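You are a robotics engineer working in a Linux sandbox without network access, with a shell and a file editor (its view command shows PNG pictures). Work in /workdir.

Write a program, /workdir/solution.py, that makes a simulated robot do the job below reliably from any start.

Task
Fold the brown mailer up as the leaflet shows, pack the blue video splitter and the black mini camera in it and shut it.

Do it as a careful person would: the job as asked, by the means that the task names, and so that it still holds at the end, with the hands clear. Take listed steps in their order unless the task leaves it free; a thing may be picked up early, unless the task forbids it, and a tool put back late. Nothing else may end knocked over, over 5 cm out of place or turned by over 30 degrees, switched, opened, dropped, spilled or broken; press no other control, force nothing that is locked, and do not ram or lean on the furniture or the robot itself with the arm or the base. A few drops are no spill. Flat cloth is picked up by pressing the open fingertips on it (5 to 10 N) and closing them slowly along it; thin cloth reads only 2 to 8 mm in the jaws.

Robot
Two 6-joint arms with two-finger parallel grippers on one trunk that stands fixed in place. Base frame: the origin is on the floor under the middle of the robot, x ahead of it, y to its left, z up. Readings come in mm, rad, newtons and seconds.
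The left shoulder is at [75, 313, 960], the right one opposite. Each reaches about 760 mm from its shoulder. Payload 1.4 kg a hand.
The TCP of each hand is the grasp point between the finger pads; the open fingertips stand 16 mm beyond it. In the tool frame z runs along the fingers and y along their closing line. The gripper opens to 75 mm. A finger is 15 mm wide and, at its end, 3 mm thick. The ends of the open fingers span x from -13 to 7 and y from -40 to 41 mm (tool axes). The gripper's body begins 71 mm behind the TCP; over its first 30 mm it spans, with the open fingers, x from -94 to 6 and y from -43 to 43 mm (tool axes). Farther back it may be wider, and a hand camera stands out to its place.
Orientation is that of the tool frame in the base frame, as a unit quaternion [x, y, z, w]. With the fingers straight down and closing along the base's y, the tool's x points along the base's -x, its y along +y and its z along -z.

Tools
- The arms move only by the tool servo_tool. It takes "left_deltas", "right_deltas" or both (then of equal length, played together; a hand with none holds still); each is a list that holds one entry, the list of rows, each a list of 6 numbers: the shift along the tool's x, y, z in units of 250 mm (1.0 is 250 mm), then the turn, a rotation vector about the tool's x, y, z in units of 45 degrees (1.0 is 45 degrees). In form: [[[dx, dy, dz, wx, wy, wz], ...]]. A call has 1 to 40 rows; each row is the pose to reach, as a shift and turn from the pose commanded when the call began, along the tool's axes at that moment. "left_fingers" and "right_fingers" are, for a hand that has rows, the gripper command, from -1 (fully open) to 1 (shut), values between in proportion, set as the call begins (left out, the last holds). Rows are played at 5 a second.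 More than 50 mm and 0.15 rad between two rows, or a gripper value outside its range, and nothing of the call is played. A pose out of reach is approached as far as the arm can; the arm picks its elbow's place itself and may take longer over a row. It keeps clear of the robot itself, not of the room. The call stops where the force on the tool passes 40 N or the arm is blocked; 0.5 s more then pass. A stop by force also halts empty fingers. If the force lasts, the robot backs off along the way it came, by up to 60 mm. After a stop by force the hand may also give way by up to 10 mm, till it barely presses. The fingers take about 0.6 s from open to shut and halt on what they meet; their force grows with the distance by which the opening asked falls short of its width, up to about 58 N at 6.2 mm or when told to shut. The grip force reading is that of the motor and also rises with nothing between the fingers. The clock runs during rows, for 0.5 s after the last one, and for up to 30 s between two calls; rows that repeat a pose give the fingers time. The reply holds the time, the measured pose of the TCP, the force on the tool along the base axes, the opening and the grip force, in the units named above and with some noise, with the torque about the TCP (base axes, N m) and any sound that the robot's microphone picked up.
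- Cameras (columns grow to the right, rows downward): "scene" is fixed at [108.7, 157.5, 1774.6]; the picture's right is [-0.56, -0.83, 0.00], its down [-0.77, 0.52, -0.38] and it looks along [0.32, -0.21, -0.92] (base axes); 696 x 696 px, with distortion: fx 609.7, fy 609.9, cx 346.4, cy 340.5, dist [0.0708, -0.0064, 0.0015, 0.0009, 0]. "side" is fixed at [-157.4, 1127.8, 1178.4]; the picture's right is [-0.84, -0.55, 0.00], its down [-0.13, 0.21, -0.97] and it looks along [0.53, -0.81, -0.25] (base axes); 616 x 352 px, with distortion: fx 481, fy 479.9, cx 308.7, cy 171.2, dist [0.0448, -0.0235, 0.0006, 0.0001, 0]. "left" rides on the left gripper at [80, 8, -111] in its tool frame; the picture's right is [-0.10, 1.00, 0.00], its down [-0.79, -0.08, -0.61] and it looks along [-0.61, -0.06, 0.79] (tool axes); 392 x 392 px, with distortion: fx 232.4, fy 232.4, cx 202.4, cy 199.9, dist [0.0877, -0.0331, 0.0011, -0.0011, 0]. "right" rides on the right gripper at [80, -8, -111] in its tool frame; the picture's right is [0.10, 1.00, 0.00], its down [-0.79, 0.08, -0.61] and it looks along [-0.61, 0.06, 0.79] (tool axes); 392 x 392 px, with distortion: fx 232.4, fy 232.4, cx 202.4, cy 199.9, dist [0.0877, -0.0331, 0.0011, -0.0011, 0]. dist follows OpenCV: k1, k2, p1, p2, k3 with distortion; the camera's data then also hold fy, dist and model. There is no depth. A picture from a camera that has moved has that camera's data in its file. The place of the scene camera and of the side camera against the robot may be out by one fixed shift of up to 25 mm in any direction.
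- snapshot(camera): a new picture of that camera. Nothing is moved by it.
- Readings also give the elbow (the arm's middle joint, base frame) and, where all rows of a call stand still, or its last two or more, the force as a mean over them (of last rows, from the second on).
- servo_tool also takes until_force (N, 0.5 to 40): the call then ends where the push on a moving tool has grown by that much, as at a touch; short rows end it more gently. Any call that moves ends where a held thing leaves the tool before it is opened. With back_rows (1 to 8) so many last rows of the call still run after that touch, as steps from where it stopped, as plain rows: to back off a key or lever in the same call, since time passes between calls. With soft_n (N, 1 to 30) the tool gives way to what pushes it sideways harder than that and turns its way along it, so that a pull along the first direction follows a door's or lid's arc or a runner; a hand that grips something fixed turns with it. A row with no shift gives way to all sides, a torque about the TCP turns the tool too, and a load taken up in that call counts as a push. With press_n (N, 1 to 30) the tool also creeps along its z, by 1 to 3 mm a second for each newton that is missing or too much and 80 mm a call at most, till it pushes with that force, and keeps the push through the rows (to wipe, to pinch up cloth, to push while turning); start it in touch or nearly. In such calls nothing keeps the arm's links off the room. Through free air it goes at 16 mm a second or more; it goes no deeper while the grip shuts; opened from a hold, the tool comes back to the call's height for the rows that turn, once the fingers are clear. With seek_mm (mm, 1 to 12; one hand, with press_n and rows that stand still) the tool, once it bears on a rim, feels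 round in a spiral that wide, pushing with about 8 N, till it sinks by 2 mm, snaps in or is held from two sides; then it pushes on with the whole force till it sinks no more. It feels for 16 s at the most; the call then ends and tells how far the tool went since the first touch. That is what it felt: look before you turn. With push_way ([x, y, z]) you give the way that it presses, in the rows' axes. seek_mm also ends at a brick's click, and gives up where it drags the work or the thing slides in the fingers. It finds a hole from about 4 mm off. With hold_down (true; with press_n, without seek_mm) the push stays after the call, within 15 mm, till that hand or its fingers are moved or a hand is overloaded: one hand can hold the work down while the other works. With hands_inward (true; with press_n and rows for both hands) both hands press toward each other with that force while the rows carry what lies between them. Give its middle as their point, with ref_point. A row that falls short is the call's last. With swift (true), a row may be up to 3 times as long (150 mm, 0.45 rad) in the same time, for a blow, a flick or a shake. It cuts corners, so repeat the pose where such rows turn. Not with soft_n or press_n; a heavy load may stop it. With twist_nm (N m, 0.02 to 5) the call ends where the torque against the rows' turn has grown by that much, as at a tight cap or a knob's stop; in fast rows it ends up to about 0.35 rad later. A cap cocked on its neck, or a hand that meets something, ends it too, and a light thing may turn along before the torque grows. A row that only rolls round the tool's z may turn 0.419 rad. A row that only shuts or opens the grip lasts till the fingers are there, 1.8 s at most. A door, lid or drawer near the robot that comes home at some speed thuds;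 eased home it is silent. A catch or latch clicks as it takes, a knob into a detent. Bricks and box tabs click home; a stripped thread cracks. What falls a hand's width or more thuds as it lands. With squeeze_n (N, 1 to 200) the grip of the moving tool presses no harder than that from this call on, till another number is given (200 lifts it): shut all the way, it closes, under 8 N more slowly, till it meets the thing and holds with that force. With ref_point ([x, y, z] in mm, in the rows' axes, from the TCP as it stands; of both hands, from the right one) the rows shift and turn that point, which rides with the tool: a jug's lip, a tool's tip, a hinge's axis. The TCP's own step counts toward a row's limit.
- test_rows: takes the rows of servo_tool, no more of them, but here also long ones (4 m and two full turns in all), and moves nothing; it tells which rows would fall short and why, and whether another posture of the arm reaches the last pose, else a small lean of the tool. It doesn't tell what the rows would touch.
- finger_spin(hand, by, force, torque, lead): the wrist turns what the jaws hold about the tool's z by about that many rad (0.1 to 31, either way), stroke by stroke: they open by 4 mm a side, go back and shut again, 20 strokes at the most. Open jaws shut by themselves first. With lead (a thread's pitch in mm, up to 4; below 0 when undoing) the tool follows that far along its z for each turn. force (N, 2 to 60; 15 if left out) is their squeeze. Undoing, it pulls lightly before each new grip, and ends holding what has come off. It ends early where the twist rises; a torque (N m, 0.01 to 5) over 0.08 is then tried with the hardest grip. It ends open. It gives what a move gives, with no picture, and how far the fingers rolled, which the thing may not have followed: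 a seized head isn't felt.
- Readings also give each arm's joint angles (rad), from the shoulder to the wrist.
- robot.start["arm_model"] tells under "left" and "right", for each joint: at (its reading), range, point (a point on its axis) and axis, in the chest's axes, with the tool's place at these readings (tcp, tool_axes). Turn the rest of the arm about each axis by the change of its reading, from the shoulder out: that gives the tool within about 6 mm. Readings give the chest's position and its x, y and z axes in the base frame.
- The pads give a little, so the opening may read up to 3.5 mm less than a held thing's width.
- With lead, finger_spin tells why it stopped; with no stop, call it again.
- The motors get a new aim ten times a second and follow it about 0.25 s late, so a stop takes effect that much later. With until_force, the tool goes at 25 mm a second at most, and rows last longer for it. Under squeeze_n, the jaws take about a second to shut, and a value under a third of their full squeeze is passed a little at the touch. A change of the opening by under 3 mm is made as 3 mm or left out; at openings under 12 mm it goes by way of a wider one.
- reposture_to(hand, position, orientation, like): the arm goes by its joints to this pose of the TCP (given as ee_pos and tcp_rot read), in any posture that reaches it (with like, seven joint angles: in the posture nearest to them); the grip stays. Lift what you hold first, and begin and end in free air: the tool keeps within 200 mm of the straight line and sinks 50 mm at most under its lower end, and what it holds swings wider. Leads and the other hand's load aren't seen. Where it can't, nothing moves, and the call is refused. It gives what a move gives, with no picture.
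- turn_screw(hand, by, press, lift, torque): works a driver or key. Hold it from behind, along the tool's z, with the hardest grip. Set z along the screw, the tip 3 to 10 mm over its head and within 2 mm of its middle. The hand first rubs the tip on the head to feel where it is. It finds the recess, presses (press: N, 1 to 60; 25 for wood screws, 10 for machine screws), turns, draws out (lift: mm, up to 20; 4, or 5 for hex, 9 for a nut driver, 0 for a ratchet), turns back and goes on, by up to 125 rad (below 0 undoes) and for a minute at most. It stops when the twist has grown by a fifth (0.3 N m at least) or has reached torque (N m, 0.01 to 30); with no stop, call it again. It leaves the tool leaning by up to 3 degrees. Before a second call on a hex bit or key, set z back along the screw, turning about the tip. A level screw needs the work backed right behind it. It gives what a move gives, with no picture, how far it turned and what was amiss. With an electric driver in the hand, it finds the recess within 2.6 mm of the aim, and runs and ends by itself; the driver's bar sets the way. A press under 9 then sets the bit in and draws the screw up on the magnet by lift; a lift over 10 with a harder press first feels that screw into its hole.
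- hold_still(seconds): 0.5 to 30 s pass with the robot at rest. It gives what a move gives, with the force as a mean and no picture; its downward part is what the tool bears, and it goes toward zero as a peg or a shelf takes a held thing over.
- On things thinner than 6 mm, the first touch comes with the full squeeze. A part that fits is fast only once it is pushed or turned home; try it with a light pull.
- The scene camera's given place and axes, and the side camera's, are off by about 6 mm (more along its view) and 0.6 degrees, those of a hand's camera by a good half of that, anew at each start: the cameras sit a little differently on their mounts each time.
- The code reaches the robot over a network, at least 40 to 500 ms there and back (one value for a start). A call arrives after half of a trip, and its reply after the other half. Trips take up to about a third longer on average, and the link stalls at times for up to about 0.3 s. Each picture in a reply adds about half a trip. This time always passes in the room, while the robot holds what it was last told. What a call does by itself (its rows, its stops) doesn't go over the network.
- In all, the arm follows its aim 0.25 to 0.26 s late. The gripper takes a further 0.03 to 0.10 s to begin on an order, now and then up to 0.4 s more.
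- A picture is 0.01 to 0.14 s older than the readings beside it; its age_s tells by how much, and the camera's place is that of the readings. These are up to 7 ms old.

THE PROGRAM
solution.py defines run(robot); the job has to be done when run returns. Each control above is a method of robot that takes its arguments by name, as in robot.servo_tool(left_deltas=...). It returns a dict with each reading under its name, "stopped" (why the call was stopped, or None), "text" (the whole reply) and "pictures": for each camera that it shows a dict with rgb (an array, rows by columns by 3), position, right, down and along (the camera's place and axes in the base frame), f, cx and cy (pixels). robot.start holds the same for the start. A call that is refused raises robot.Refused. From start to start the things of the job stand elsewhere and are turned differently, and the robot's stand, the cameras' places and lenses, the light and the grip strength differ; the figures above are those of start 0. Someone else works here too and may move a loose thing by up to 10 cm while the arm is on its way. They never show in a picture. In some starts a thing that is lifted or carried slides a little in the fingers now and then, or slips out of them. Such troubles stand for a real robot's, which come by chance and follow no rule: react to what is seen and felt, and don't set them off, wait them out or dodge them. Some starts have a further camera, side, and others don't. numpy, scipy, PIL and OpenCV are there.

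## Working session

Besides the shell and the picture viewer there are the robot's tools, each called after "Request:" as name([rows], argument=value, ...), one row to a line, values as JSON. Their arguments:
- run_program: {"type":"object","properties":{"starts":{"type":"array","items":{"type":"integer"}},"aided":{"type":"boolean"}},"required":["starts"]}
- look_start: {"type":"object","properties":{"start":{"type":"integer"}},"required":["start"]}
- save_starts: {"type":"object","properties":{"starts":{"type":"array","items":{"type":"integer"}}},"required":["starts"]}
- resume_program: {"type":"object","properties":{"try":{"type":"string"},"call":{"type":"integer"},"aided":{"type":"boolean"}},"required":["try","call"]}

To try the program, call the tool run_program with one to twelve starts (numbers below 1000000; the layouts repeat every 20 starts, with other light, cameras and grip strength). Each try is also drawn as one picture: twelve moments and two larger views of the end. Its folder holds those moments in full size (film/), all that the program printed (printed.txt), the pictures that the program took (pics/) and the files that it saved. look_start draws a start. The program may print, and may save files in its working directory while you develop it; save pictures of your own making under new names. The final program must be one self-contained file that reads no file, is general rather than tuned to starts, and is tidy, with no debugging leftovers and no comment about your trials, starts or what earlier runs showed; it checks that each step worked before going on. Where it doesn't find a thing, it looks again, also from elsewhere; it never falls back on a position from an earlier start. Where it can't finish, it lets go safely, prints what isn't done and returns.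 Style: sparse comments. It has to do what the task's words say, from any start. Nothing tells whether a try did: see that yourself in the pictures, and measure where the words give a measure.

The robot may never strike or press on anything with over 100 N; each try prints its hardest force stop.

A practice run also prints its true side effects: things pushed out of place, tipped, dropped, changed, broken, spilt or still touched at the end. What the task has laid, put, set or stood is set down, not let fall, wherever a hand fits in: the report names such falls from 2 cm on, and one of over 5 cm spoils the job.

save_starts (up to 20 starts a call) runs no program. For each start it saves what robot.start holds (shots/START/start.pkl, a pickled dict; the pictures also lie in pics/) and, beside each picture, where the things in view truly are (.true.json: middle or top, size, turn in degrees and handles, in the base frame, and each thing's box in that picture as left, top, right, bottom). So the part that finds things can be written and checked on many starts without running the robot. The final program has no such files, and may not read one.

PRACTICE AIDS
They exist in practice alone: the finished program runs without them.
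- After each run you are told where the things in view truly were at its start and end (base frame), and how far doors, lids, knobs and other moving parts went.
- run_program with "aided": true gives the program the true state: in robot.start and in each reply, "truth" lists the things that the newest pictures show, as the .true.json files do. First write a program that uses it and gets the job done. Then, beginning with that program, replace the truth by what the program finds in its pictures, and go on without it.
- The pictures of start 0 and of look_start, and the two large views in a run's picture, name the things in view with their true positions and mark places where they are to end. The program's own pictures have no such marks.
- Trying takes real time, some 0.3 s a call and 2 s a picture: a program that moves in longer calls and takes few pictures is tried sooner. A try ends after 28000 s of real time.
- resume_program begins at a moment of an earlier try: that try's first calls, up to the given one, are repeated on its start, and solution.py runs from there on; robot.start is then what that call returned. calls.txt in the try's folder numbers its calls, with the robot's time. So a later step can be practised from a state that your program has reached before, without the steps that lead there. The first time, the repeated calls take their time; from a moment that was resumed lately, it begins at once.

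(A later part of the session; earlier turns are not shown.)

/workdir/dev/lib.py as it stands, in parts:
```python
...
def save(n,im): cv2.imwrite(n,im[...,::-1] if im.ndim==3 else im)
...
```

```bash
cd /workdir/dev; cat m8.py dbg.py mk.sh build.sh sm.sh lg.sh; cat dry.py; ls ../runs | tail -30
```

```text
CHEAT[0]=False
SHY={0:578,1:478,2:578,3:528,4:528,5:528,6:478,7:528,8:528,9:428,10:578,11:428,12:578,13:428,14:578,15:528,16:528,17:528,18:478,19:528}
DRY='dry' in os.getcwd()
_spot=Packer.spot; _find=find; SC=[]
def find(*a):
    SC[:]=list(_find(*a)); return list(SC)
def _sp(self,name,thing,boxed=False):
    x=None if DRY else _spot(self,name,thing,boxed)
    t=[t for t in things(self.body.robot.start if DRY else REC[-1]['r']) if t['name'].endswith(thing.name[4:])]
    if DRY:
        x=self.__dict__.setdefault('staged',{}).setdefault(thing.name,vec(*t[0]['centre'][:2],t[0]['yaw']))
        return None if boxed and abs(self.local(np.r_[x[:2],740])[0])>95 else x
    log('  SPOT',name,thing.name,'boxed'*boxed,None if x is None else v3(x),' '.join('%.2f'%s for s in sorted((c[0] for c in SC),reverse=True)[:4]),'true',[(v3(t['centre']),t['yaw'],t['tilt']) for t in t],'local',None if x is None else v3(self.local(np.r_[x[:2],740])))
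    return x
Packer.spot=_sp
_cg=Packer.choose_grip
def _c(self,thing,place,*a):
    g=_cg(self,thing,place,*a); log('  GRIP room,az,pitch,roll,jaws',v3(g))
    if DRY: print('   grip',thing.name,v3(place),'->',v3(g))
    return g
Packer.choose_grip=_c
if DRY:
    Worker.holds=lambda s,h:s.__dict__.get('has')==h
    _pk=Packer.pick
    def _p(s,thing,*a):
        s.has=thing.hand; s.thing=thing.name; return _pk(s,thing,*a)
    Packer.pick=_p
    _put=Packer.put
    def _pt(s,h,foot,O,c):
        R=s.belief.frame()[1]@O; s.staged[s.thing]=np.r_[s.world(foot,DOWN)[0][:2],np.degrees(np.arctan2(R[1,1],R[0,1]))+90]; r=_put(s,h,foot,O,c); s.has=None; return r
    Packer.put=_pt
    Worker.pinch=lambda s,h,least=1:s.go({},{h:0},rest=3)
    View.table_end=lambda *a:SHY[startno()%20]-800
    _mv=Body.move
    def _mm(s,w,j=None,**k):
        _mv(s,w,j,**k); s.clicks+=any(a.aim[2][2]<-15.5 and a.aim[2][2]>-16.5 for a in s.arm.values())*0+any(a.aim[2][2]<-22.5 and a.aim[2][2]>-23.5 for a in s.arm.values())*2
        for h,a in s.arm.items():
            if JOB[0].__dict__.get('has')==h: a.width=42
    Body.move=_mm
STAGES='survey clearC clearS earR earL square front fears hold sides splitter camera wings flap tuckw shut'.split()
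_steps=Job.steps
def _st(job):
    def wrap(name,f):
        def g():
            if name not in job.marked: job.marked.append(name); mark(job,name)
            else: log('  AGAIN',name)
            r=f()
            if name=='survey': log('  EDGE',job.edge,SHY[startno()%20]-786)
            return r
        return g
    job.marked=[]; out=[(w,wrap(n,f),*r) for n,(w,f,*r) in zip(STAGES,_steps(job))]
    return out[STAGES.index(RESUME[1]) if RESUME and not DRY else 0:STAGES.index(UNTIL)+1]
Job.steps=_st
_lg=Job.let_go
def _l(job): log('FAILED'); mark(job,'fail'); _lg(job)
Job.let_go=_l
RESUME=None
UNTIL='sides'
def run(robot):
    job=Job(Spy(robot)); JOB.append(job)
    if RESUME and not DRY: restore(job,f'/workdir/runs/{RESUME[0]}/state_{RESUME[1]}.pkl')
    try: job.work()
    finally: mark(job,'end')
import os,time,pickle,sys
np.set_printoptions(precision=0, suppress=True, linewidth=200)
def log(*a):
    with open('log.txt','a') as f: print(*a,file=f)
def startno():
    import re
    return int(re.search(r'start(\d+)',os.getcwd()).group(1))
def variant(): return startno()//20
REC=[]; T0=time.time(); JOB=[]; CALLS=[0]
def things(r):
    t=r.get('truth',[]); return t['things'] if isinstance(t,dict) else t
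def angles(r):
    return ' '.join(sorted(f"{''.join(w[0] for w in t['name'].split()[2:])}={t['now']:.0f}" for t in things(r) if 'mailer' in t['name'] and 'now' in t and (abs(t['now'])>2.5 or t['name'].endswith(' lid'))))+' '+' '.join(f"@{t['centre'][0]:.0f},{t['centre'][1]:.0f},{t['yaw']:.0f}"+(f" tilt {t['tilt']}" if t.get('tilt') else '') for t in things(r) if t['name']=='brown mailer')
def v3(a): return ','.join('%.0f'%x for x in a)
class Spy:
    def __init__(s,r): s.r=r; s.start=r.start; s.Refused=r.Refused
    def __getattr__(s,n):
        f=getattr(s.r,n)
        def g(**k):
            r=f(**k); CALLS[0]+=1
            REC.append(dict(n=CALLS[0],call=n,args={a:b for a,b in k.items() if 'deltas' not in a},r={a:b for a,b in r.items() if a!='pictures'},wall=time.time()-T0,
                 frame=JOB[0].belief.frame() if JOB else None,belief=(JOB[0].belief.x.copy(),JOB[0].belief.P.copy(),dict(JOB[0].belief.mount)) if JOB and n=='snapshot' else None))
            if r.get('text'):
                extra=[l for l in r['text'].split('\n') if l and not l.startswith(('left_','right_','chest','time_s','left joints','right joints','stops so far','picture'))]
                if extra and n!='snapshot': log('   TEXT',[e[:150] for e in extra])
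            return r
        return g
def where():
    f=sys._getframe(2)
    while f.f_code.co_name in('go','move','_m','wait','_w','<lambda>','<dictcomp>','pinch'): f=f.f_back
    return f.f_code.co_name[:10]+':'+str(f.f_lineno-f.f_code.co_firstlineno)
def line(b,hands):
    J=JOB[0]; o=[]
    for h in hands:
        A=b.arm[h]; T=J.belief.frame()[1]; o.append(f"{h[0].upper()} {v3(J.tip(h))} e{v3(T.T@(A.tip-A.aim[0]))} F{v3(T.T@A.force)} w{A.width:.0f}/{b.reply[h+'_grasp_force']:.0f}")
    return f"#{CALLS[0]} {b.reply['time_s']:.0f}s "+' | '.join(o)+' '+angles(b.reply)
_move=Body.move
def _m(self,ways,jaws=None,*a,**k):
    try: _move(self,ways,jaws,*a,**k)
    finally: log(where(),line(self,[h for h in HANDS if h in ways or h in (jaws or {})]))
Body.move=_m
_wait=Body.wait
def _w(self,s):
    _wait(self,s); log('wait',line(self,[]))
Body.wait=_w
def mark(job,name):
    st=dict(calls=CALLS[0],job={k:v for k,v in job.__dict__.items() if k not in('body','arm','last','belief','staged')},belief=dict(job.belief.__dict__),arms={h:dict(a.__dict__) for h,a in job.arm.items()})
    pickle.dump(st,open(f'state_{name}.pkl','wb')); pickle.dump(REC,open('log.pkl','wb'))
    log('==',name,'call',CALLS[0],'wall %.0f'%(time.time()-T0))
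def restore(job,path):
    st=pickle.load(open(path,'rb')); CALLS[0]=st['calls']; job.__dict__.update(st['job']); job.belief.__dict__.update(st['belief'])
    for h,a in st['arms'].items(): job.arm[h].__dict__.update(a)
def short(n): return ''.join(w[0] for w in n.split())
TRUE={'front wall':'front','back wall':'back','tuck flap':'flap','lid':'lid'}
for _h in HANDS: TRUE.update({_h+' front ear':_h+' front ear',_h+' back ear':_h+' back ear',_h+' lid wing':_h+' wing',_h+' outer wall':_h+' outer',_h+' wall top':_h+' top',_h+' inner wall':_h+' inner'})
def true_folds(r): return {TRUE[t['name'][13:]]:t['now'] for t in things(r) if t['name'][13:] in TRUE and 'mailer' in t['name'] and 'now' in t}
KNOWN={}
def ang(j,key): return true_folds(j.body.reply).get(key,float('nan'))
CHEAT=[False]
_see=Worker.see
def _s(self,name,*a,**k):
    if 'dry' in os.getcwd(): return True
    if CHEAT[0]: self.belief.expect(true_folds(self.body.reply),1.5)
    x0=self.belief.x.copy(); ok=_see(self,name,*a,**k); view,name,q,fit=self.last; x=self.belief.x
    log('  see',name,'OK' if ok else 'BAD',len(fit[2]),len(fit[3]),'pose %.1f,%.1f,%.1f'%tuple(x[:3]),'moved %.1f,%.1f,%.1f'%tuple((x-x0)[:3]),' '.join('%s=%.0f'%(short(n),f) for n,f in zip(NAMES,x[FOLDS]) if abs(f)>2.5))
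    im=np.clip(view.rgb,0,255).astype(np.uint8); e=view.edges(fit[0][FOLDS],*self.belief.relative(view,name,q,fit[0])); F=set(fit[2]); O=set(fit[3])
    for i,p in zip(e.number,e.pixels): cv2.circle(im,tuple(np.round(p).astype(int)),1,(0,255,0) if i in F else (255,0,0) if i in O else (0,0,255),-1)
    cv2.imwrite(f'fit{CALLS[0]:03d}_{name}.png',im[...,::-1])
    return ok
Worker.see=_s
_meas=Worker.measure
def _me(self,name,panel,*a):
    if 'dry' in os.getcwd(): self.lead=9; return self.belief.fold(panel)
    c=CHEAT[0]; CHEAT[0]=False; r=_meas(self,name,panel,*a); CHEAT[0]=c; t=ang(self,panel)
    log('  MEASURE',name,panel,'%.0f true %.0f lead %.1f'%(r,t,self.lead))
    if c and t==t: self.belief.expect({panel:t},1.5); return t
    return r
Worker.measure=_me
_bo=Worker.back_off
def _b(self,*h): log('  UPSET',h); _bo(self,*h)
Worker.back_off=_b
#!/bin/sh
# mk.sh [run stage]
cd /workdir/dev; sh build.sh p4_fold.py p5_pack.py p6_lid.py p7_job.py dbg.py m8.py
if [ -n "$1" ]; then d=$(basename $(ls -d ../runs/$1*)); sed -i "s/^RESUME=None/RESUME=('$d','$2')/" ../solution.py; grep "^== $2 " ../runs/$d/log.txt; echo $d; fi
cd /workdir/dev; cat p0_head.py p1_arm.py p2_eye.py p3_base.py "$@" > ../solution.py
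#!/bin/sh
# sm.sh run : short summary of each start
for d in /workdir/runs/$1*; do echo "--- $(basename $d)"; grep -E "^==|FAILED|UPSET|AGAIN|MEASURE|TEXT|BAD|SPOT" $d/log.txt | awk '
/^==/{printf "[%s %s] ",$2,$4; next}
/MEASURE/{n=NF; if (($(n-4)-$(n-2))^2>49) printf "M(%s %s %s %s/%s) ",$2,$3,$4,$(n-4),$(n-2); next}
/TEXT/{ if ($0~/limit/) printf "FORCE "; else if ($0~/blocked/) printf "BLOCK "; else if ($0~/left the tool/) printf "left "; else if ($0~/reach/) printf "reach "; else if ($0~/click/) printf "click "; else if ($0~/thud/) printf "THUD "; else printf "text "; next}
/BAD/{printf "BAD(%s) ",$2; next}
/SPOT/{ if ($0~/ None [0t ]/) printf "none(%s) ",$2; next}
{printf "%s ",$1}'; echo; done
#!/bin/sh
# lg.sh run [from-regex]
cd /workdir/runs/$1*; sed -n "/${2:-.}/,\$p" log.txt | sed -E 's/ (lbe|lfe|liw|low|lwt|rbe|rfe|riw|row|rwt|bw|fw|lo|lt|li|ro|rt|ri|b)=(8[789]|9[0123])//g; s/; the commanded pose is now the measured one//' | cut -c1-190
import sys,os,pickle,numpy as np,json,copy
sys.path.insert(0,'/workdir/dev')
from lib import load,truth
src=open('/workdir/solution.py').read(); G={}
os.makedirs('/tmp/dry_start0',exist_ok=True); os.chdir('/tmp/dry_start0')
exec(src,G); Rot=G['Rot']; ik=G['ik']; fk=G['fk']
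PART=['fing','body','cam','wrist','fore','rail']; RAD=np.array([12,45,28,66,45,22.]); SS=np.linspace(0,1,9)[:,None]
def segs(h,p,R):
    pts=fk(h,ik(h,p+R[:,2]*16,R)[0])[2]; T=lambda *a:p+R@np.array(a,float)
    return np.array([a+(b-a)*SS for a,b in[(T(0,0,8),T(-35,0,-70)),(T(-44,0,-110),T(-44,0,-166)),(T(85,0,-111),T(30,0,-115)),(pts[4],pts[3]),(pts[3],pts[2]),(T(-30,50,-88),T(-30,-50,-88))]])
def gap(l,r):
    d=np.linalg.norm(segs('left',*l)[:,:,None,None]-segs('right',*r)[None,None],axis=-1).min((1,3))-RAD[:,None]-RAD
    i,j=np.unravel_index(d.argmin(),d.shape); return d.min(),PART[i],PART[j]
def _see(self,name,*a,**k):
    if name=='scene' and not hasattr(self,'seen'):
        m=[t for t in self.body.robot.start['truth'] if t['name']=='brown mailer'][0]; self.belief.x[:3]=(*m['centre'][:2],m['yaw']); self.seen=1
    return True
G['Worker'].see=_see; G['Belief'].gauge=lambda *a:True
class Fake:
    Refused=ZeroDivisionError
    def __init__(s,i):
        s.start=load(i%20); s.tr=list(truth(i%20).values()); s.start['truth']=s.tr; s.n=0; s.t=0
        s.P={h:(np.array(s.start[h+'_ee_pos']),Rot.from_quat(s.start[h+'_tcp_rot']).as_matrix()) for h in('left','right')}
    def rep(s):
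        r=dict(s.start); r["text"]=""; r["stopped"]=None; r['time_s']=round(s.t,1)
        J=G['JOB'][0]
        for h,a in J.arm.items(): p,R=fk(h,a.q_aim)[:2]; r[h+'_ee_pos']=list(p-R[:,2]*16); r[h+'_tcp_rot']=list(Rot.from_matrix(R).as_quat())
        return r
    def servo_tool(s,**k):
        s.n+=1; f=sys._getframe(1)
        while f.f_code.co_name in('g','move','_m','_mm','go','<lambda>'): f=f.f_back
        tag=f.f_code.co_name+':'+str(f.f_lineno-f.f_code.co_firstlineno)
        seq={h:[s.P[h]] for h in s.P}
        for h in('left','right'):
            if h+'_deltas' in k:
                p0,R0=s.P[h]; worst=(9,None); plat=999
                for i,row in enumerate(k[h+'_deltas'][0]):
                    p=p0+R0@np.array(row[:3])*250; R=R0@Rot.from_rotvec(np.array(row[3:])*np.pi/4).as_matrix()
                    q,m=ik(h,p+R[:,2]*16,R)
                    if m<worst[0]: worst=(m,i,np.round(q,2),np.round(p))
                    s.P[h]=(p,R); seq[h].append((p,R))
                    c=p+R@(92,0,-120)
                    if 760<c[2]<880: plat=min(plat,c[0]-170)
                if worst[0]<.03: print('  ',tag,h,'margin %.2f'%worst[0],'row',*map(lambda a:np.round(a,2).tolist(),worst[1:]))
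                if plat<18: print('  ',tag,h,'platform %.0f'%plat)
                n=len(k[h+'_deltas'][0])
        g=min((gap(seq['left'][min(i,len(seq['left'])-1)],seq['right'][min(i,len(seq['right'])-1)])+(i,) for i in range(1,n+1)))
        if g[0]<8: print('  ',tag,'arms %.0f'%g[0],*g[1:],'of',n)
        s.t+=n*.2+.8
        return s.rep()
    def snapshot(s,camera): return s.rep()|{'pictures':{camera:s.start['pictures'][camera]}}
    def hold_still(s,seconds): s.t+=seconds; return s.rep()
for i in map(int,sys.argv[1:]):
    d=f'/tmp/dry_start{i}'; os.makedirs(d,exist_ok=True); os.chdir(d); open('log.txt','w'); G['JOB'].clear()
    f=Fake(i); G['run'](f); print('start',i,'time',round(f.t),'calls',f.n)
028_start13
029_start0
029_start1
029_start11
029_start4
030_start109
030_start131
030_start156
030_start177
030_start20
030_start41
030_start62
030_start84
031_start0
032_start200
032_start201
032_start202
032_start204
032_start206
032_start207
032_start209
032_start211
032_start213
032_start214
032_start217
032_start219
033_start213
034_start213
035_start213
036_start213
```

View /workdir/start0/pics/000_scene.png

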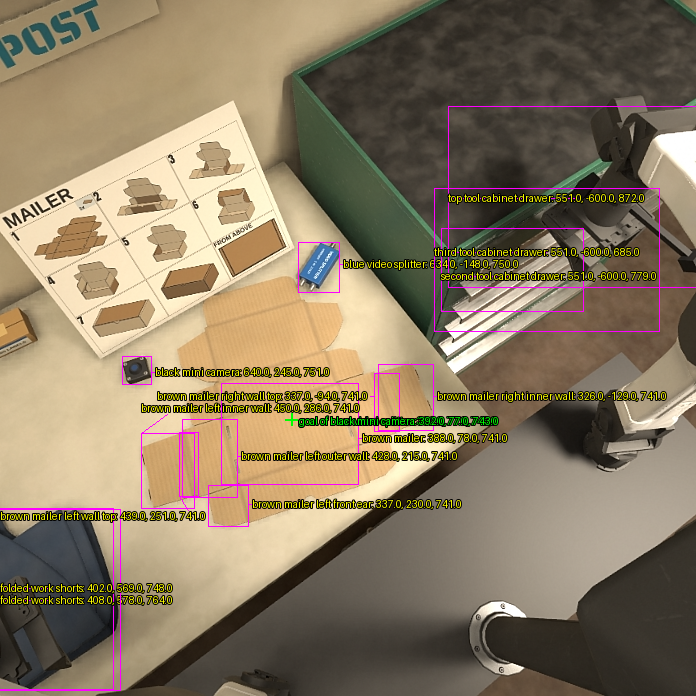

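```bash
cd /workdir/dev; for s in 204 206 214 219; do echo "--- $s"; sh lg.sh 032_start$s '== tuckw'; done; echo; echo '--- 028'; sh lg.sh 028_start13 | tail -40
```

```text
--- 204
== tuckw call 272 wall 1019
tuck_wings:4 #273 463s L -122,57,215 e-1,-1,-1 F-0,-6,-3 w68/0 l=1 llw=51 rlw=52 tf=47 @385,58,-86
tuck_wings:4 #274 467s R 123,57,214 e2,-0,-2 F2,-4,-2 w68/0 l=1 llw=51 rlw=52 tf=47 @385,58,-86
tuck_wings:5 #275 468s L -122,56,164 e-1,-1,-2 F1,1,1 w68/0 | R 123,58,164 e2,0,-2 F-1,0,2 w68/0 l=1 llw=51 rlw=52 tf=47 @385,58,-86
tuck_wings:7 #276 470s L -91,56,161 e0,-1,-2 F-1,-2,1 w68/1 | R 89,57,162 e-2,-0,-1 F2,-1,1 w68/0 l=1 llw=73 rlw=73 tf=47 @385,58,-86
tuck_wings:7 #277 472s L -70,51,153 e5,-4,-4 F-3,-0,0 w68/0 | R 68,53,157 e-7,-3,-1 F3,-3,0 w68/0 l=3 llw=102 rlw=104 tf=47 @385,58,-86
tuck_wings:9 #278 474s L -68,22,141 e5,-5,-1 F-1,3,1 w68/0 | R 68,20,138 e-5,-7,-3 F-0,4,1 w68/1 l=15 llw=104 rlw=103 tf=47 @374,57,-85
tuck_wings:9 #279 476s L -67,5,131 e5,-2,2 F0,1,2 w68/1 | R 67,3,129 e-5,-4,-1 F-0,3,0 w68/1 l=27 llw=105 rlw=104 tf=47 @372,57,-85 tilt 1
tuck_wings:9 #280 477s L -67,-12,113 e5,2,2 F-1,1,2 w68/1 | R 68,-15,112 e-3,-1,1 F0,1,1 w68/1 l=43 llw=105 rlw=102 tf=47 @364,56,-86
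tuck_wings:11 #281 479s L -131,-5,187 e-1,-0,1 F0,0,1 w68/0 | R 131,-4,187 e1,0,1 F-0,-0,-2 w68/0 l=19 llw=80 rlw=80 tf=47 @359,57,-85
  see scene OK 284 305 pose 368.0,53.7,-85.9 moved -13.2,1.0,0.9 f=99 l=22 f=48 lw=80 rw=79
  see left OK 118 145 pose 367.6,53.4,-84.5 moved -0.4,-0.3,1.4 f=100 l=19 f=49 lw=76 lt=86 rfe=94 rw=79
  see left OK 116 145 pose 367.4,53.5,-84.5 moved -0.2,0.0,0.0 f=100 l=18 f=49 lw=76 lt=85 rfe=94 rw=79
  MEASURE left left wing 76 true 80 lead 4.8
  see right OK 127 145 pose 365.6,54.4,-86.0 moved -1.8,1.0,-1.5 f=100 l=18 f=49 lw=76 lt=85 rfe=94 rw=79
  see right OK 128 145 pose 365.7,54.4,-86.1 moved 0.1,0.0,-0.0 f=100 l=17 f=49 lw=76 lt=85 rfe=94 rw=79
  MEASURE right right wing 79 true 80 lead 4.6
== shut call 284 wall 1048
tuck_flap:4 #285 485s L -1,8,216 e-1,-1,-2 F-2,-2,-1 w52/0 | R 231,-41,149 e1,-1,-1 F0,-2,0 w68/0 l=19 llw=80 rlw=80 tf=47 @359,57,-85
tuck_flap:7 #286 487s L 0,1,158 e0,-1,3 F1,1,4 w52/0 l=23 llw=82 rlw=81 tf=99 @359,57,-85
tuck_flap:7 #287 489s L 3,3,134 e3,15,10 F-0,2,7 w52/2 l=23 llw=83 rlw=82 tf=122 @359,57,-85
tuck_flap:7 #288 490s L 4,7,123 e4,21,12 F-0,2,6 w52/4 l=23 llw=83 rlw=82 tf=128 @358,57,-85
tuck_flap:7 #289 492s L 6,9,115 e6,27,16 F-1,2,7 w52/4 l=23 llw=82 rlw=82 tf=129 @358,57,-85
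tuck_flap:7 #290 493s L 7,11,109 e7,33,18 F-1,3,8 w52/3 l=23 llw=82 rlw=82 tf=129 @357,57,-85
tuck_flap:7 #291 494s L 8,11,103 e8,42,20 F-1,3,8 w52/4 l=23 llw=82 rlw=82 tf=131 @356,56,-85
tuck_flap:7 #292 495s L 9,11,99 e9,48,25 F-2,-2,16 w52/3 l=19 llw=80 rlw=79 tf=133 @351,55,-85
tuck_flap:9 #293 497s L -4,-41,140 e-4,-0,-5 F-1,-0,-4 w52/4 l=4 llw=60 rlw=59 tf=125 @272,55,-85 tilt 7
  see left BAD 35 168 pose 365.7,54.4,-86.1 moved 0.0,0.0,0.0 f=100 l=89 f=90 lw=89 lt=85 rfe=94 rw=89
  see left BAD 13 63 pose 365.7,54.4,-86.1 moved 0.0,0.0,0.0 f=100 l=32 f=90 lw=89 lt=85 rfe=94 rw=89
  see scene BAD 128 367 pose 365.7,54.4,-86.1 moved 0.0,0.0,0.0 f=100 l=32 f=90 lw=89 lt=85 rfe=94 rw=89
  see scene BAD 128 368 pose 365.7,54.4,-86.1 moved 0.0,0.0,0.0 f=100 l=32 f=90 lw=89 lt=85 rfe=94 rw=89
  see scene BAD 132 387 pose 365.7,54.4,-86.1 moved 0.0,0.0,0.0 f=100 l=44 f=90 lw=89 lt=85 rfe=94 rw=89
  MEASURE scene lid 44 true 4 lead -1.4
  MEASURE left lid 44 true 4 lead -1.4
route:10 #297 504s L -426,-138,243 e-1,-1,-2 F2,-2,-2 w74/0 l=14 llw=59 rlw=58 tf=76 @290,100,-80
route:10 #298 506s R 512,-203,243 e0,-2,-2 F-2,-1,-1 w74/0 l=14 llw=59 tf=76 @290,100,-80
  see scene OK 220 328 pose 316.6,100.1,-80.1 moved -49.0,45.7,6.0 f=102 b=84 l=34 f=78 lw=89 lt=86 rw=85
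  see scene OK 222 329 pose 315.2,100.0,-80.1 moved -1.4,-0.1,-0.0 f=103 b=84 l=33 f=76 lw=89 lt=86 rw=84
  MEASURE scene lid 33 true 14 lead 48.3
FAILED
== fail call 299 wall 1155
  UPSET ('left', 'right')
back_off:5 #300 509s L -385,-51,244 e-0,0,-0 F-0,0,1 w74/0 | R 542,-213,243 e0,1,-0 F1,0,1 w74/0 l=14 llw=59 tf=76 @290,100,-80
back_off:6 #301 510s L -392,-39,270 e-8,12,-4 F1,-3,-3 w74/0 | R 550,-206,269 e8,7,-4 F-3,-2,-3 w74/0 l=14 llw=59 tf=76 @290,100,-80
back_off:7 #302 511s L -404,-22,290 e-20,28,-4 F3,-3,-4 w74/0 | R 567,-193,288 e25,20,-5 F-2,-1,-2 w74/0 l=14 llw=59 tf=76 @290,100,-80
route:10 #303 516s L -384,-50,242 e0,-1,-3 F1,-0,-1 w74/0 l=14 llw=59 tf=76 @290,100,-80
route:10 #304 522s R 543,-213,243 e1,-1,-2 F-3,-2,-3 w74/0 l=14 llw=59 tf=76 @290,100,-80
== end call 304 wall 1168
--- 206
== tuckw call 266 wall 1169
tuck_wings:4 #267 511s L -122,65,216 e-0,1,-0 F-1,-2,-1 w68/0 l=-4 llw=52 lwt=81 riw=94 rlw=52 rwt=86 tf=54 @406,22,-88
tuck_wings:4 #268 515s R 122,65,217 e1,0,1 F2,-8,-2 w68/0 l=-4 liw=98 llw=52 lwt=81 riw=94 rlw=52 rwt=86 tf=54 @406,22,-88
tuck_wings:5 #269 516s L -122,65,166 e-1,0,-0 F0,0,1 w68/0 | R 121,65,164 e0,-0,-2 F1,-2,-1 w68/0 l=-4 liw=98 llw=52 lwt=81 riw=94 rlw=52 rwt=86 tf=54 @406,22,-88
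tuck_wings:7 #270 518s L -88,66,164 e3,1,1 F-1,-4,-0 w68/1 | R 88,65,164 e-3,1,1 F1,0,1 w68/0 l=-5 liw=98 llw=77 lwt=81 riw=94 rlw=77 rwt=86 tf=54 @406,22,-88
tuck_wings:7 #271 520s L -68,60,155 e7,-2,-2 F-3,-1,2 w68/1 | R 67,60,156 e-8,-2,-1 F2,0,1 w68/0 l=-2 liw=98 llw=103 lwt=81 riw=94 rlw=105 rwt=86 tf=54 @406,22,-88
tuck_wings:9 #272 522s L -67,23,142 e6,-4,-0 F-1,4,-0 w68/1 | R 67,22,140 e-6,-5,-2 F-0,4,1 w68/0 l=16 liw=98 llw=104 lwt=81 riw=94 rlw=103 rwt=86 tf=54 @401,22,-88 tilt 1
tuck_wings:9 #273 524s L -66,5,132 e6,-2,2 F-0,3,2 w68/1 | R 67,4,130 e-5,-3,1 F-1,3,0 w68/0 l=27 liw=98 llw=105 lwt=81 riw=94 rlw=104 rwt=86 tf=54 @395,22,-87 tilt 2
tuck_wings:9 #274 526s L -66,-11,115 e5,3,4 F-1,1,3 w68/0 | R 67,-13,114 e-4,1,3 F1,1,2 w68/0 l=42 liw=98 llw=104 lwt=81 riw=94 rlw=103 rwt=86 tf=54 @392,22,-88 tilt 2
tuck_wings:11 #275 528s L -130,-2,191 e0,2,5 F0,3,-1 w68/0 | R 131,-4,189 e1,0,3 F-1,1,-1 w68/0 l=19 liw=98 llw=80 lwt=81 riw=94 rlw=80 rwt=86 tf=54 @381,22,-87
  see scene OK 311 354 pose 382.7,23.5,-87.7 moved -13.0,1.5,0.8 f=99 l=25 f=52 lw=82 lt=85 rw=80
  see left OK 119 181 pose 388.9,21.7,-89.4 moved 6.2,-1.8,-1.7 f=99 l=23 f=52 lw=81 lt=85 rw=80
  see left OK 118 171 pose 386.9,20.6,-89.1 moved -2.0,-1.1,0.2 f=99 l=20 f=53 lw=78 lt=84 li=94 rw=80
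  MEASURE left left wing 78 true 80 lead 4.8
  see right OK 75 124 pose 380.6,25.0,-90.4 moved -6.3,4.5,-1.2 f=99 l=20 f=53 lw=78 lt=84 li=94 rw=78
  see right OK 73 121 pose 379.7,25.0,-90.2 moved -0.9,0.0,0.2 f=99 l=20 f=53 lw=78 lt=84 li=94 rw=78 rt=86
  MEASURE right right wing 78 true 80 lead 6.6
== shut call 278 wall 1209
tuck_flap:4 #279 535s L 3,6,216 e3,2,0 F-2,-2,-2 w52/0 | R 230,-39,149 e-0,1,-1 F-0,1,1 w68/0 l=19 llw=80 lwt=81 riw=94 rlw=80 rwt=86 tf=54 @381,22,-87
tuck_flap:7 #280 538s L 0,0,158 e0,4,5 F1,2,4 w52/0 l=21 liw=98 llw=82 lwt=81 riw=94 rlw=81 rwt=86 tf=98 @381,22,-87
tuck_flap:7 #281 540s L 2,5,136 e2,17,12 F-0,2,7 w52/2 l=22 liw=96 llw=83 lwt=84 riw=94 rlw=81 rwt=86 tf=121 @381,22,-87
tuck_flap:7 #282 541s L 3,7,126 e3,21,14 F-0,2,6 w52/4 l=24 liw=95 llw=84 lwt=84 rlw=82 tf=126 @381,22,-87
tuck_flap:7 #283 543s L 5,10,117 e5,27,18 F-1,3,7 w53/4 l=24 liw=95 llw=84 lwt=84 rlw=82 tf=128 @381,22,-87
tuck_flap:7 #284 544s L 5,11,112 e5,34,21 F-0,2,8 w53/5 l=24 liw=95 llw=84 lwt=84 rlw=82 tf=128 @380,22,-87
tuck_flap:7 #285 545s L 6,7,103 e6,38,20 F-4,1,8 w53/5 l=24 liw=95 llw=84 lwt=84 rlw=82 tf=131 @373,21,-87
tuck_flap:7 #286 547s L 6,11,98 e6,48,23 F-3,-2,12 w52/5 l=20 liw=95 llw=81 lwt=84 rlw=80 tf=134 @372,21,-87
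tuck_flap:9 #287 549s L -2,-40,140 e-2,0,-5 F0,0,-5 w52/4 l=5 liw=96 llw=60 lwt=84 rlw=59 tf=126 @295,28,-90 tilt 5
  see left BAD 42 151 pose 379.7,25.0,-90.2 moved 0.0,0.0,0.0 f=99 l=89 f=90 lw=89 lt=84 li=94 rw=89 rt=86
  see left BAD 41 94 pose 379.7,25.0,-90.2 moved 0.0,0.0,0.0 f=99 l=41 f=90 lw=89 lt=84 li=94 rw=89 rt=86
  see scene OK 180 283 pose 292.3,27.2,-90.8 moved -87.5,2.2,-0.6 f=93 l=43 f=93 lw=89 lo=85 lt=84 li=94 rw=89
  see scene OK 177 280 pose 293.3,26.8,-90.9 moved 1.0,-0.4,-0.1 f=91 l=42 f=94 lw=89 lo=85 lt=84 li=94 rw=89
  see scene OK 167 227 pose 293.6,26.7,-90.9 moved 0.4,-0.1,-0.0 f=90 b=94 l=85 f=95 lfe=84 lbe=84 lw=90 lo=85 lt=85 li=94 rw=89
  MEASURE scene lid 85 true 5 lead 46.0
  MEASURE left lid 85 true 5 lead 46.0
route:10 #291 556s L -442,-101,242 e0,-1,-3 F0,-1,-2 w74/0 l=13 rlw=59 tf=76 @321,49,-97
route:10 #292 559s R 498,-87,246 e-0,-1,1 F-1,-1,-1 w75/0 liw=96 llw=60 lwt=84 rlw=59 tf=76 @321,49,-97
  see scene OK 317 397 pose 322.8,46.5,-97.3 moved 29.2,19.8,-6.4 f=91 l=85 f=90 lfe=84 lbe=84 lw=90 lt=85 li=94 rw=89
  see scene OK 322 403 pose 322.6,46.4,-97.3 moved -0.2,-0.0,0.0 f=91 l=87 f=89 lfe=84 lbe=84 lw=90 lt=86 li=94 rw=89
  MEASURE scene lid 87 true nan lead 21.2
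== end call 293 wall 1312
--- 214
== tuckw call 250 wall 1100
tuck_wings:4 #251 506s L -120,56,214 e1,-1,-2 F-1,-1,0 w68/0 l=-2 llw=52 rlw=50 tf=51 @393,94,-88
tuck_wings:4 #252 510s R 121,57,217 e0,0,1 F-0,-0,-0 w68/0 l=-2 llw=52 rlw=50 tf=51 @393,94,-88
tuck_wings:5 #253 511s L -121,57,166 e0,-1,-0 F-0,0,1 w68/0 | R 121,58,168 e0,1,1 F-0,0,1 w68/0 l=-2 llw=52 rlw=50 tf=51 @393,94,-88
tuck_wings:7 #254 513s L -90,56,161 e1,-1,-2 F-1,-0,1 w68/0 | R 89,55,164 e-2,-2,1 F2,-3,-0 w68/0 l=-3 llw=75 rlw=71 tf=51 @393,94,-88
tuck_wings:7 #255 516s L -68,53,153 e7,-2,-4 F-2,1,2 w69/0 | R 66,53,159 e-9,-2,1 F3,-4,1 w68/0 l=-1 llw=105 rlw=107 tf=51 @393,94,-88
tuck_wings:9 #256 518s L -66,23,140 e7,-4,-2 F-0,1,1 w68/1 | R 67,19,138 e-6,-8,-4 F1,2,-2 w68/1 l=15 llw=108 rlw=102 tf=51 @390,94,-87
tuck_wings:9 #257 520s L -67,5,130 e5,-2,1 F1,3,1 w68/1 | R 66,2,129 e-6,-5,-1 F-0,3,-0 w68/1 l=27 llw=109 rlw=103 tf=51 @385,95,-86 tilt 1
tuck_wings:9 #258 522s L -68,-12,114 e4,2,3 F-1,0,3 w68/0 | R 66,-15,113 e-5,-1,2 F-1,3,-0 w68/1 l=41 llw=109 rlw=102 tf=51 @378,95,-86
tuck_wings:11 #259 524s L -129,-7,186 e2,-2,-0 F1,-1,-2 w68/0 | R 131,-3,188 e1,1,2 F-1,-2,-3 w68/0 l=19 llw=80 rlw=79 tf=51 @369,101,-85
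  see scene OK 283 308 pose 378.7,99.6,-84.6 moved -20.3,5.5,1.3 f=91 l=22 f=54 lw=80 lt=86 rw=82
  see left OK 83 93 pose 377.5,102.0,-84.1 moved -1.2,2.4,0.5 f=91 l=19 f=53 lw=78 lt=85 rw=82
  see left OK 71 85 pose 377.6,102.4,-84.4 moved 0.1,0.4,-0.3 f=91 l=20 f=52 lw=71 lt=84 rw=82
  MEASURE left left wing 71 true 80 lead 3.6
  see right OK 135 146 pose 376.9,103.0,-84.0 moved -0.7,0.6,0.4 f=91 l=19 f=52 lw=71 lt=85 rw=80
  see right OK 134 148 pose 376.9,103.0,-84.0 moved 0.0,-0.0,0.0 f=91 l=18 f=52 lw=71 lt=84 rw=79
  MEASURE right right wing 79 true 79 lead 13.4
== shut call 262 wall 1167
tuck_flap:4 #263 532s L 0,7,212 e0,-0,-5 F-2,-2,-1 w52/0 | R 228,-39,151 e-2,1,1 F2,-3,-0 w68/0 l=19 llw=80 rlw=79 tf=51 @369,101,-85
tuck_flap:7 #264 535s L 1,1,157 e1,0,3 F1,2,4 w52/0 l=23 llw=82 rlw=81 tf=100 @369,101,-85
tuck_flap:7 #265 537s L 3,2,131 e3,14,7 F1,2,6 w52/2 l=25 llw=84 rlw=82 tf=123 @369,101,-85
tuck_flap:7 #266 538s L 5,5,122 e5,19,11 F-1,2,7 w52/4 l=25 llw=84 rlw=82 tf=128 @369,101,-85
tuck_flap:7 #267 540s L 6,8,114 e6,26,14 F-0,3,7 w53/4 l=25 llw=84 rlw=82 tf=129 @368,101,-85
tuck_flap:7 #268 542s L 7,10,108 e7,32,17 F-0,2,8 w53/4 l=25 llw=84 rlw=83 tf=130 @368,100,-85
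tuck_flap:7 #269 543s L 7,9,101 e7,40,18 F-2,1,7 w53/5 l=28 llw=86 rlw=85 tf=132 @368,100,-85
tuck_flap:7 #270 544s L 8,14,92 e8,51,18 F-3,1,11 w53/5 l=29 llw=86 rlw=85 tf=139 @368,100,-85
tuck_flap:9 #271 546s L -2,-41,137 e-2,-0,-7 F1,1,0 w54/4 l=-2 llw=63 rlw=58 tf=124 @283,102,-84 tilt 2
  see left BAD 42 129 pose 376.9,103.0,-84.0 moved 0.0,0.0,0.0 f=91 l=89 f=90 lw=89 lt=84 rw=89
  see left BAD 26 72 pose 376.9,103.0,-84.0 moved 0.0,0.0,0.0 f=91 l=35 f=90 lw=89 lt=84 rw=89
  see scene OK 221 316 pose 284.1,101.7,-84.5 moved -92.8,-1.2,-0.4 f=89 b=94 l=36 f=86 lw=89 lt=85 rw=90
  see scene OK 220 314 pose 283.9,101.6,-84.6 moved -0.2,-0.1,-0.1 f=88 b=94 l=36 f=86 lw=89 lt=85 rw=90
  see scene OK 280 360 pose 283.9,101.8,-84.8 moved -0.0,0.2,-0.2 f=87 b=96 l=92 f=87 lw=89 lt=85 rbe=84 rw=90 ri=94
  MEASURE scene lid 92 true -2 lead 22.3
  MEASURE left lid 92 true -2 lead 22.3
route:10 #275 555s L -374,-51,245 e-0,-1,-0 F0,-0,1 w75/0 l=8 llw=63 rlw=58 tf=80 @298,129,-90
route:10 #276 558s R 562,-136,244 e0,-1,-1 F-1,-1,-1 w75/0 l=8 llw=63 tf=80 @298,129,-90
  see scene OK 115 162 pose 248.5,132.5,-91.3 moved -35.4,30.7,-6.5 f=87 b=95 l=92 f=87 lw=89 lt=85 rbe=83 rw=90 ri=94
  see scene OK 146 176 pose 248.6,131.1,-90.6 moved 0.1,-1.4,0.7 f=87 b=96 l=35 f=87 lw=89 lt=85 rbe=83 rw=90 ri=94
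  MEASURE scene lid 35 true 8 lead 50.3
FAILED
== fail call 277 wall 1264
  UPSET ('left', 'right')
back_off:5 #278 561s L -338,-53,245 e0,0,0 F1,-0,-0 w75/0 | R 602,-43,243 e0,0,-0 F1,0,0 w75/0 l=8 llw=63 tf=80 @298,129,-90
back_off:6 #279 563s L -347,-43,272 e-8,9,-2 F2,-2,-2 w75/0 | R 612,-32,269 e10,12,-4 F-2,-2,-3 w75/0 l=8 llw=63 tf=80 @298,129,-90
back_off:7 #280 564s L -360,-29,289 e-22,24,-6 F1,-1,-1 w75/0 | R 628,-16,291 e26,27,-3 F-1,-2,-2 w75/0 l=8 llw=63 tf=80 @298,129,-90
route:10 #281 570s L -340,-52,242 e-1,0,-3 F1,-0,-1 w75/0 l=8 llw=63 tf=80 @298,129,-90
route:10 #282 576s R 603,-43,243 e1,-0,-2 F-1,-2,-2 w75/0 l=8 llw=63 tf=80 @298,129,-90
== end call 282 wall 1285
--- 219
== tuckw call 248 wall 1023
tuck_wings:4 #249 439s L -122,59,215 e-1,0,-1 F-1,-5,-1 w68/0 l=-3 llw=51 lwt=78 rlw=52 tf=52 @404,64,-85
tuck_wings:4 #250 442s R 123,58,216 e1,-0,-0 F2,-7,-2 w68/0 l=-3 liw=101 llw=51 lwt=78 rlw=52 tf=52 @404,64,-85
tuck_wings:5 #251 444s L -123,57,166 e-1,-2,0 F-0,-2,1 w68/0 | R 122,58,161 e1,-0,-5 F-2,2,2 w68/0 l=-3 liw=101 llw=51 lwt=78 rlw=52 tf=52 @404,64,-85
tuck_wings:7 #252 446s L -88,57,163 e3,-1,0 F-2,-3,0 w68/0 | R 88,59,163 e-3,1,-0 F2,-4,-1 w68/0 l=-4 liw=101 llw=74 lwt=78 rlw=74 tf=52 @404,64,-85
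tuck_wings:7 #253 447s L -68,53,154 e7,-4,-3 F-3,1,2 w68/1 | R 69,55,157 e-6,-1,-1 F2,0,2 w68/0 l=-2 liw=101 llw=105 lwt=78 rlw=106 tf=52 @404,64,-85
tuck_wings:9 #254 449s L -68,21,139 e5,-6,-2 F-2,3,0 w68/1 | R 67,19,137 e-6,-8,-5 F1,3,0 w68/0 l=15 liw=101 llw=102 lwt=78 rlw=104 tf=52 @402,64,-84
tuck_wings:9 #255 451s L -67,3,129 e5,-4,-1 F0,3,1 w68/1 | R 68,1,127 e-5,-6,-3 F0,3,1 w68/0 l=27 liw=101 llw=104 lwt=78 rlw=104 tf=52 @394,63,-84
tuck_wings:9 #256 452s L -67,-14,112 e5,1,1 F0,0,3 w68/0 | R 68,-15,111 e-3,-1,-0 F0,3,-0 w68/0 l=43 liw=101 llw=104 lwt=78 rlw=103 tf=52 @392,63,-84 tilt 1
tuck_wings:11 #257 454s L -130,-4,187 e0,0,1 F1,1,-2 w68/0 | R 131,-6,185 e1,-1,-1 F-1,-0,-3 w68/0 l=19 liw=101 llw=81 lwt=78 rlw=80 tf=52 @385,63,-84
  see scene OK 388 401 pose 384.7,56.5,-84.6 moved -17.4,0.1,0.9 f=92 l=23 f=52 lw=80 lt=85 li=95 rw=80
  see left OK 145 160 pose 385.5,55.7,-85.1 moved 0.8,-0.8,-0.5 f=92 l=21 f=51 lw=79 lt=85 li=95 rw=80
  see left OK 136 152 pose 385.7,55.7,-85.1 moved 0.2,0.1,-0.0 f=92 l=21 f=50 lw=79 lt=84 li=95 rw=80
  MEASURE left left wing 79 true 81 lead 9.1
  see right OK 149 170 pose 385.0,56.0,-85.2 moved -0.7,0.2,-0.1 f=92 l=21 f=51 lw=79 lt=84 li=95 rw=79
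  see right OK 149 172 pose 384.7,55.8,-85.3 moved -0.2,-0.1,-0.0 f=92 l=20 f=51 lw=79 lt=84 li=95 rw=79
  MEASURE right right wing 79 true 80 lead 10.5
== shut call 260 wall 1048
tuck_flap:4 #261 460s L -1,4,215 e-1,0,-0 F-3,-3,-1 w52/0 | R 230,-41,149 e-0,-1,-1 F1,-0,0 w68/0 l=19 liw=101 llw=81 lwt=78 rlw=80 tf=52 @385,63,-84
tuck_flap:7 #262 463s L 0,-1,157 e0,3,4 F2,4,3 w52/0 l=20 liw=101 llw=81 lwt=78 rlw=80 tf=102 @385,63,-84
tuck_flap:7 #263 465s L 2,2,134 e2,14,10 F-0,1,7 w52/2 l=22 liw=96 llw=82 lwt=85 rlw=81 tf=122 @385,63,-84
tuck_flap:7 #264 466s L 4,5,123 e4,19,12 F-0,1,7 w53/4 l=24 llw=84 lwt=86 rlw=82 tf=128 @385,63,-84
tuck_flap:7 #265 467s L 5,8,114 e5,26,15 F-1,3,8 w53/4 l=24 llw=84 lwt=86 rlw=82 tf=129 @385,63,-84
tuck_flap:7 #266 468s L 7,5,105 e7,27,15 F-0,2,7 w53/4 l=24 llw=84 lwt=86 rlw=82 tf=130 @378,61,-83
tuck_flap:7 #267 470s L 7,5,101 e7,36,18 F-2,1,7 w53/4 l=23 llw=84 lwt=86 rlw=82 tf=131 @378,61,-83
tuck_flap:7 #268 471s L 7,9,98 e7,46,23 F-2,-1,14 w53/4 l=20 llw=81 lwt=86 rlw=80 tf=134 @377,61,-83
tuck_flap:9 #269 472s L -2,-41,139 e-2,-0,-5 F2,3,-2 w53/5 l=4 liw=94 llw=59 lwt=86 rlw=59 tf=124 @301,59,-84 tilt 6
  see left BAD 48 161 pose 384.7,55.8,-85.3 moved 0.0,0.0,0.0 f=92 l=89 f=90 lw=89 lt=84 li=95 rw=89
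  see left BAD 49 283 pose 384.7,55.8,-85.3 moved 0.0,0.0,0.0 f=92 l=35 f=90 lw=89 lt=84 li=95 rw=89
  see scene OK 225 355 pose 300.5,51.9,-84.5 moved -84.2,-4.0,0.8 f=91 l=37 f=92 lw=89 lt=84 li=95 rw=89
  see scene OK 221 362 pose 299.6,52.8,-83.8 moved -1.0,0.9,0.7 f=90 l=37 f=92 lw=89 lo=86 lt=84 li=95 rw=89
  see scene BAD 182 309 pose 299.6,52.8,-83.8 moved 0.0,0.0,0.0 f=90 l=80 f=92 lw=89 lo=86 lt=84 li=95 rw=89
  MEASURE scene lid 80 true 4 lead 26.3
  MEASURE left lid 80 true 4 lead 26.3
route:10 #273 479s L -427,-56,243 e-1,-2,-2 F2,0,-2 w75/0 l=13 rlw=58 tf=77 @322,84,-86
route:10 #274 484s R 507,-157,244 e-2,-1,-1 F-1,-1,-1 w75/0 l=13 liw=94 llw=59 lwt=86 tf=77 @322,84,-86
  see scene OK 263 301 pose 321.8,74.9,-85.9 moved 22.2,22.2,-2.1 f=90 l=83 f=92 lw=90 lt=83 li=95 rw=89
  see scene OK 266 316 pose 322.9,75.3,-85.8 moved 1.1,0.3,0.0 f=90 l=85 f=92 lw=90 lt=83 li=94 rw=89
  MEASURE scene lid 85 true 13 lead 27.2
== end call 275 wall 1149

--- 028
== tuckf call 231 wall 7
stages:6 #232 503s L -127,16,199 e1,-1,-1 F1,0,-1 w68/0 | R 134,9,201 e2,-2,1 F0,0,-2 w68/0 l=20 llw=80 rlw=80 tf=51 @364,-13,-83
  see left OK 127 149 pose 351.3,-14.4,-83.4 moved 0.1,0.1,0.2 f=89 l=20 f=51 lw=79 rw=80
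  see right OK 119 130 pose 350.5,-13.9,-82.9 moved -0.8,0.5,0.5 f=89 l=20 f=50 lw=80 rw=80
tuck_flap:4 #235 509s L 0,1,219 e0,-4,-6 F-4,-3,-2 w52/0 | R 231,-43,149 e1,-3,-1 F-0,0,0 w68/0 l=20 llw=80 rlw=80 tf=51 @364,-13,-83
tuck_flap:7 #236 513s L 0,-6,155 e0,-3,1 F3,2,4 w52/0 l=23 llw=83 rlw=82 tf=100 @364,-13,-83
tuck_flap:7 #237 516s L -0,-14,120 e-0,-2,-4 F-1,0,5 w52/2 l=40 llw=88 riw=86 rlw=88 rwt=95 tf=115 @364,-13,-83
tuck_flap:7 #238 517s L -1,-18,112 e-1,-3,0 F-0,-2,8 w52/3 l=46 llw=88 riw=86 rlw=88 rwt=95 tf=114 @364,-13,-83
tuck_flap:7 #239 519s L -1,-24,100 e-1,-6,0 F-0,-2,8 w52/3 l=58 llw=88 riw=86 rlw=88 rwt=95 tf=109 @364,-13,-83
   TEXT ['stopped in row 3 (left hand): the held thing left the tool']
tuck_flap:7 #240 521s L -1,-29,87 e0,0,0 F-0,1,0 w52/0 l=74 llw=89 riw=86 rlw=88 rwt=95 tf=102 @364,-13,-83
tuck_flap:7 #241 522s L -1,-33,78 e-1,-2,-6 F-2,-3,4 w52/1 l=82 llw=89 riw=86 rlw=88 rwt=95 tf=97 @364,-13,-83
tuck_flap:7 #242 523s L -2,-34,71 e-2,3,-4 F-1,-2,7 w52/0 l=91 llw=89 riw=86 rlw=88 rwt=95 tf=88 @364,-13,-83
tuck_flap:9 #243 525s L -2,-43,142 e-2,-2,-3 F0,-1,-3 w52/0 l=91 llw=89 riw=86 rlw=88 rwt=95 tf=88 @364,-13,-83
== press call 243 wall 57
press_lid:3 #244 529s L -7,-43,68 e-7,-7,-3 F-0,0,16 w0/44 l=91 llw=89 riw=86 rlw=88 rwt=95 tf=88 @364,-13,-83
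press_lid:4 #245 532s L 1,-38,157 e1,-2,-2 F0,1,-2 w0/44 l=91 llw=89 riw=86 rlw=88 rwt=95 tf=88 @364,-13,-83
wait #246 535s  l=91 llw=89 riw=86 rlw=88 rwt=95 tf=88 @364,-13,-83
== end call 246 wall 71
```

```bash
cd /workdir; ls runs/032_start219 runs/032_start219/film; python3 - <<'E'
from PIL import Image
im=Image.open('/workdir/start0/pics/000_scene.png').crop((0,90,310,370)).resize((1240,1120),Image.LANCZOS); im.save('/tmp/a.png')
E
```

```text
runs/032_start219:
calls.txt
film
film.png
fit003_scene.png
fit006_left.png
fit010_right.png
fit029_right.png
fit035_right.png
fit038_right.png
fit041_left.png
fit047_left.png
fit050_left.png
fit052_left.png
fit057_right.png
fit079_right.png
fit083_left.png
fit085_left.png
fit089_left.png
fit092_left.png
fit094_left.png
fit100_right.png
fit103_right.png
fit105_right.png
fit113_left.png
fit116_left.png
fit118_left.png
fit125_right.png
fit140_left.png
fit144_left.png
fit168_right.png
fit172_right.png
fit197_right.png
fit212_left.png
fit220_left.png
fit224_right.png
fit234_left.png
fit235_right.png
fit237_right.png
fit248_right.png
fit258_scene.png
fit259_left.png
fit260_right.png
fit270_left.png
fit271_scene.png
fit272_scene.png
fit275_scene.png
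log.pkl
log.txt
pics
printed.txt
solution.py
state_camera.pkl
state_clearC.pkl
state_clearS.pkl
state_earL.pkl
state_earR.pkl
state_end.pkl
state_fears.pkl
state_flap.pkl
state_front.pkl
state_hold.pkl
state_shut.pkl
state_sides.pkl
state_splitter.pkl
state_square.pkl
state_survey.pkl
state_tuckw.pkl
state_wings.pkl

runs/032_start219/film:
00_0s.png
01_19s.png
02_38s.png
03_75s.png
04_115s.png
05_148s.png
06_210s.png
07_262s.png
08_345s.png
09_439s.png
10_474s.png
11_485s.png
```

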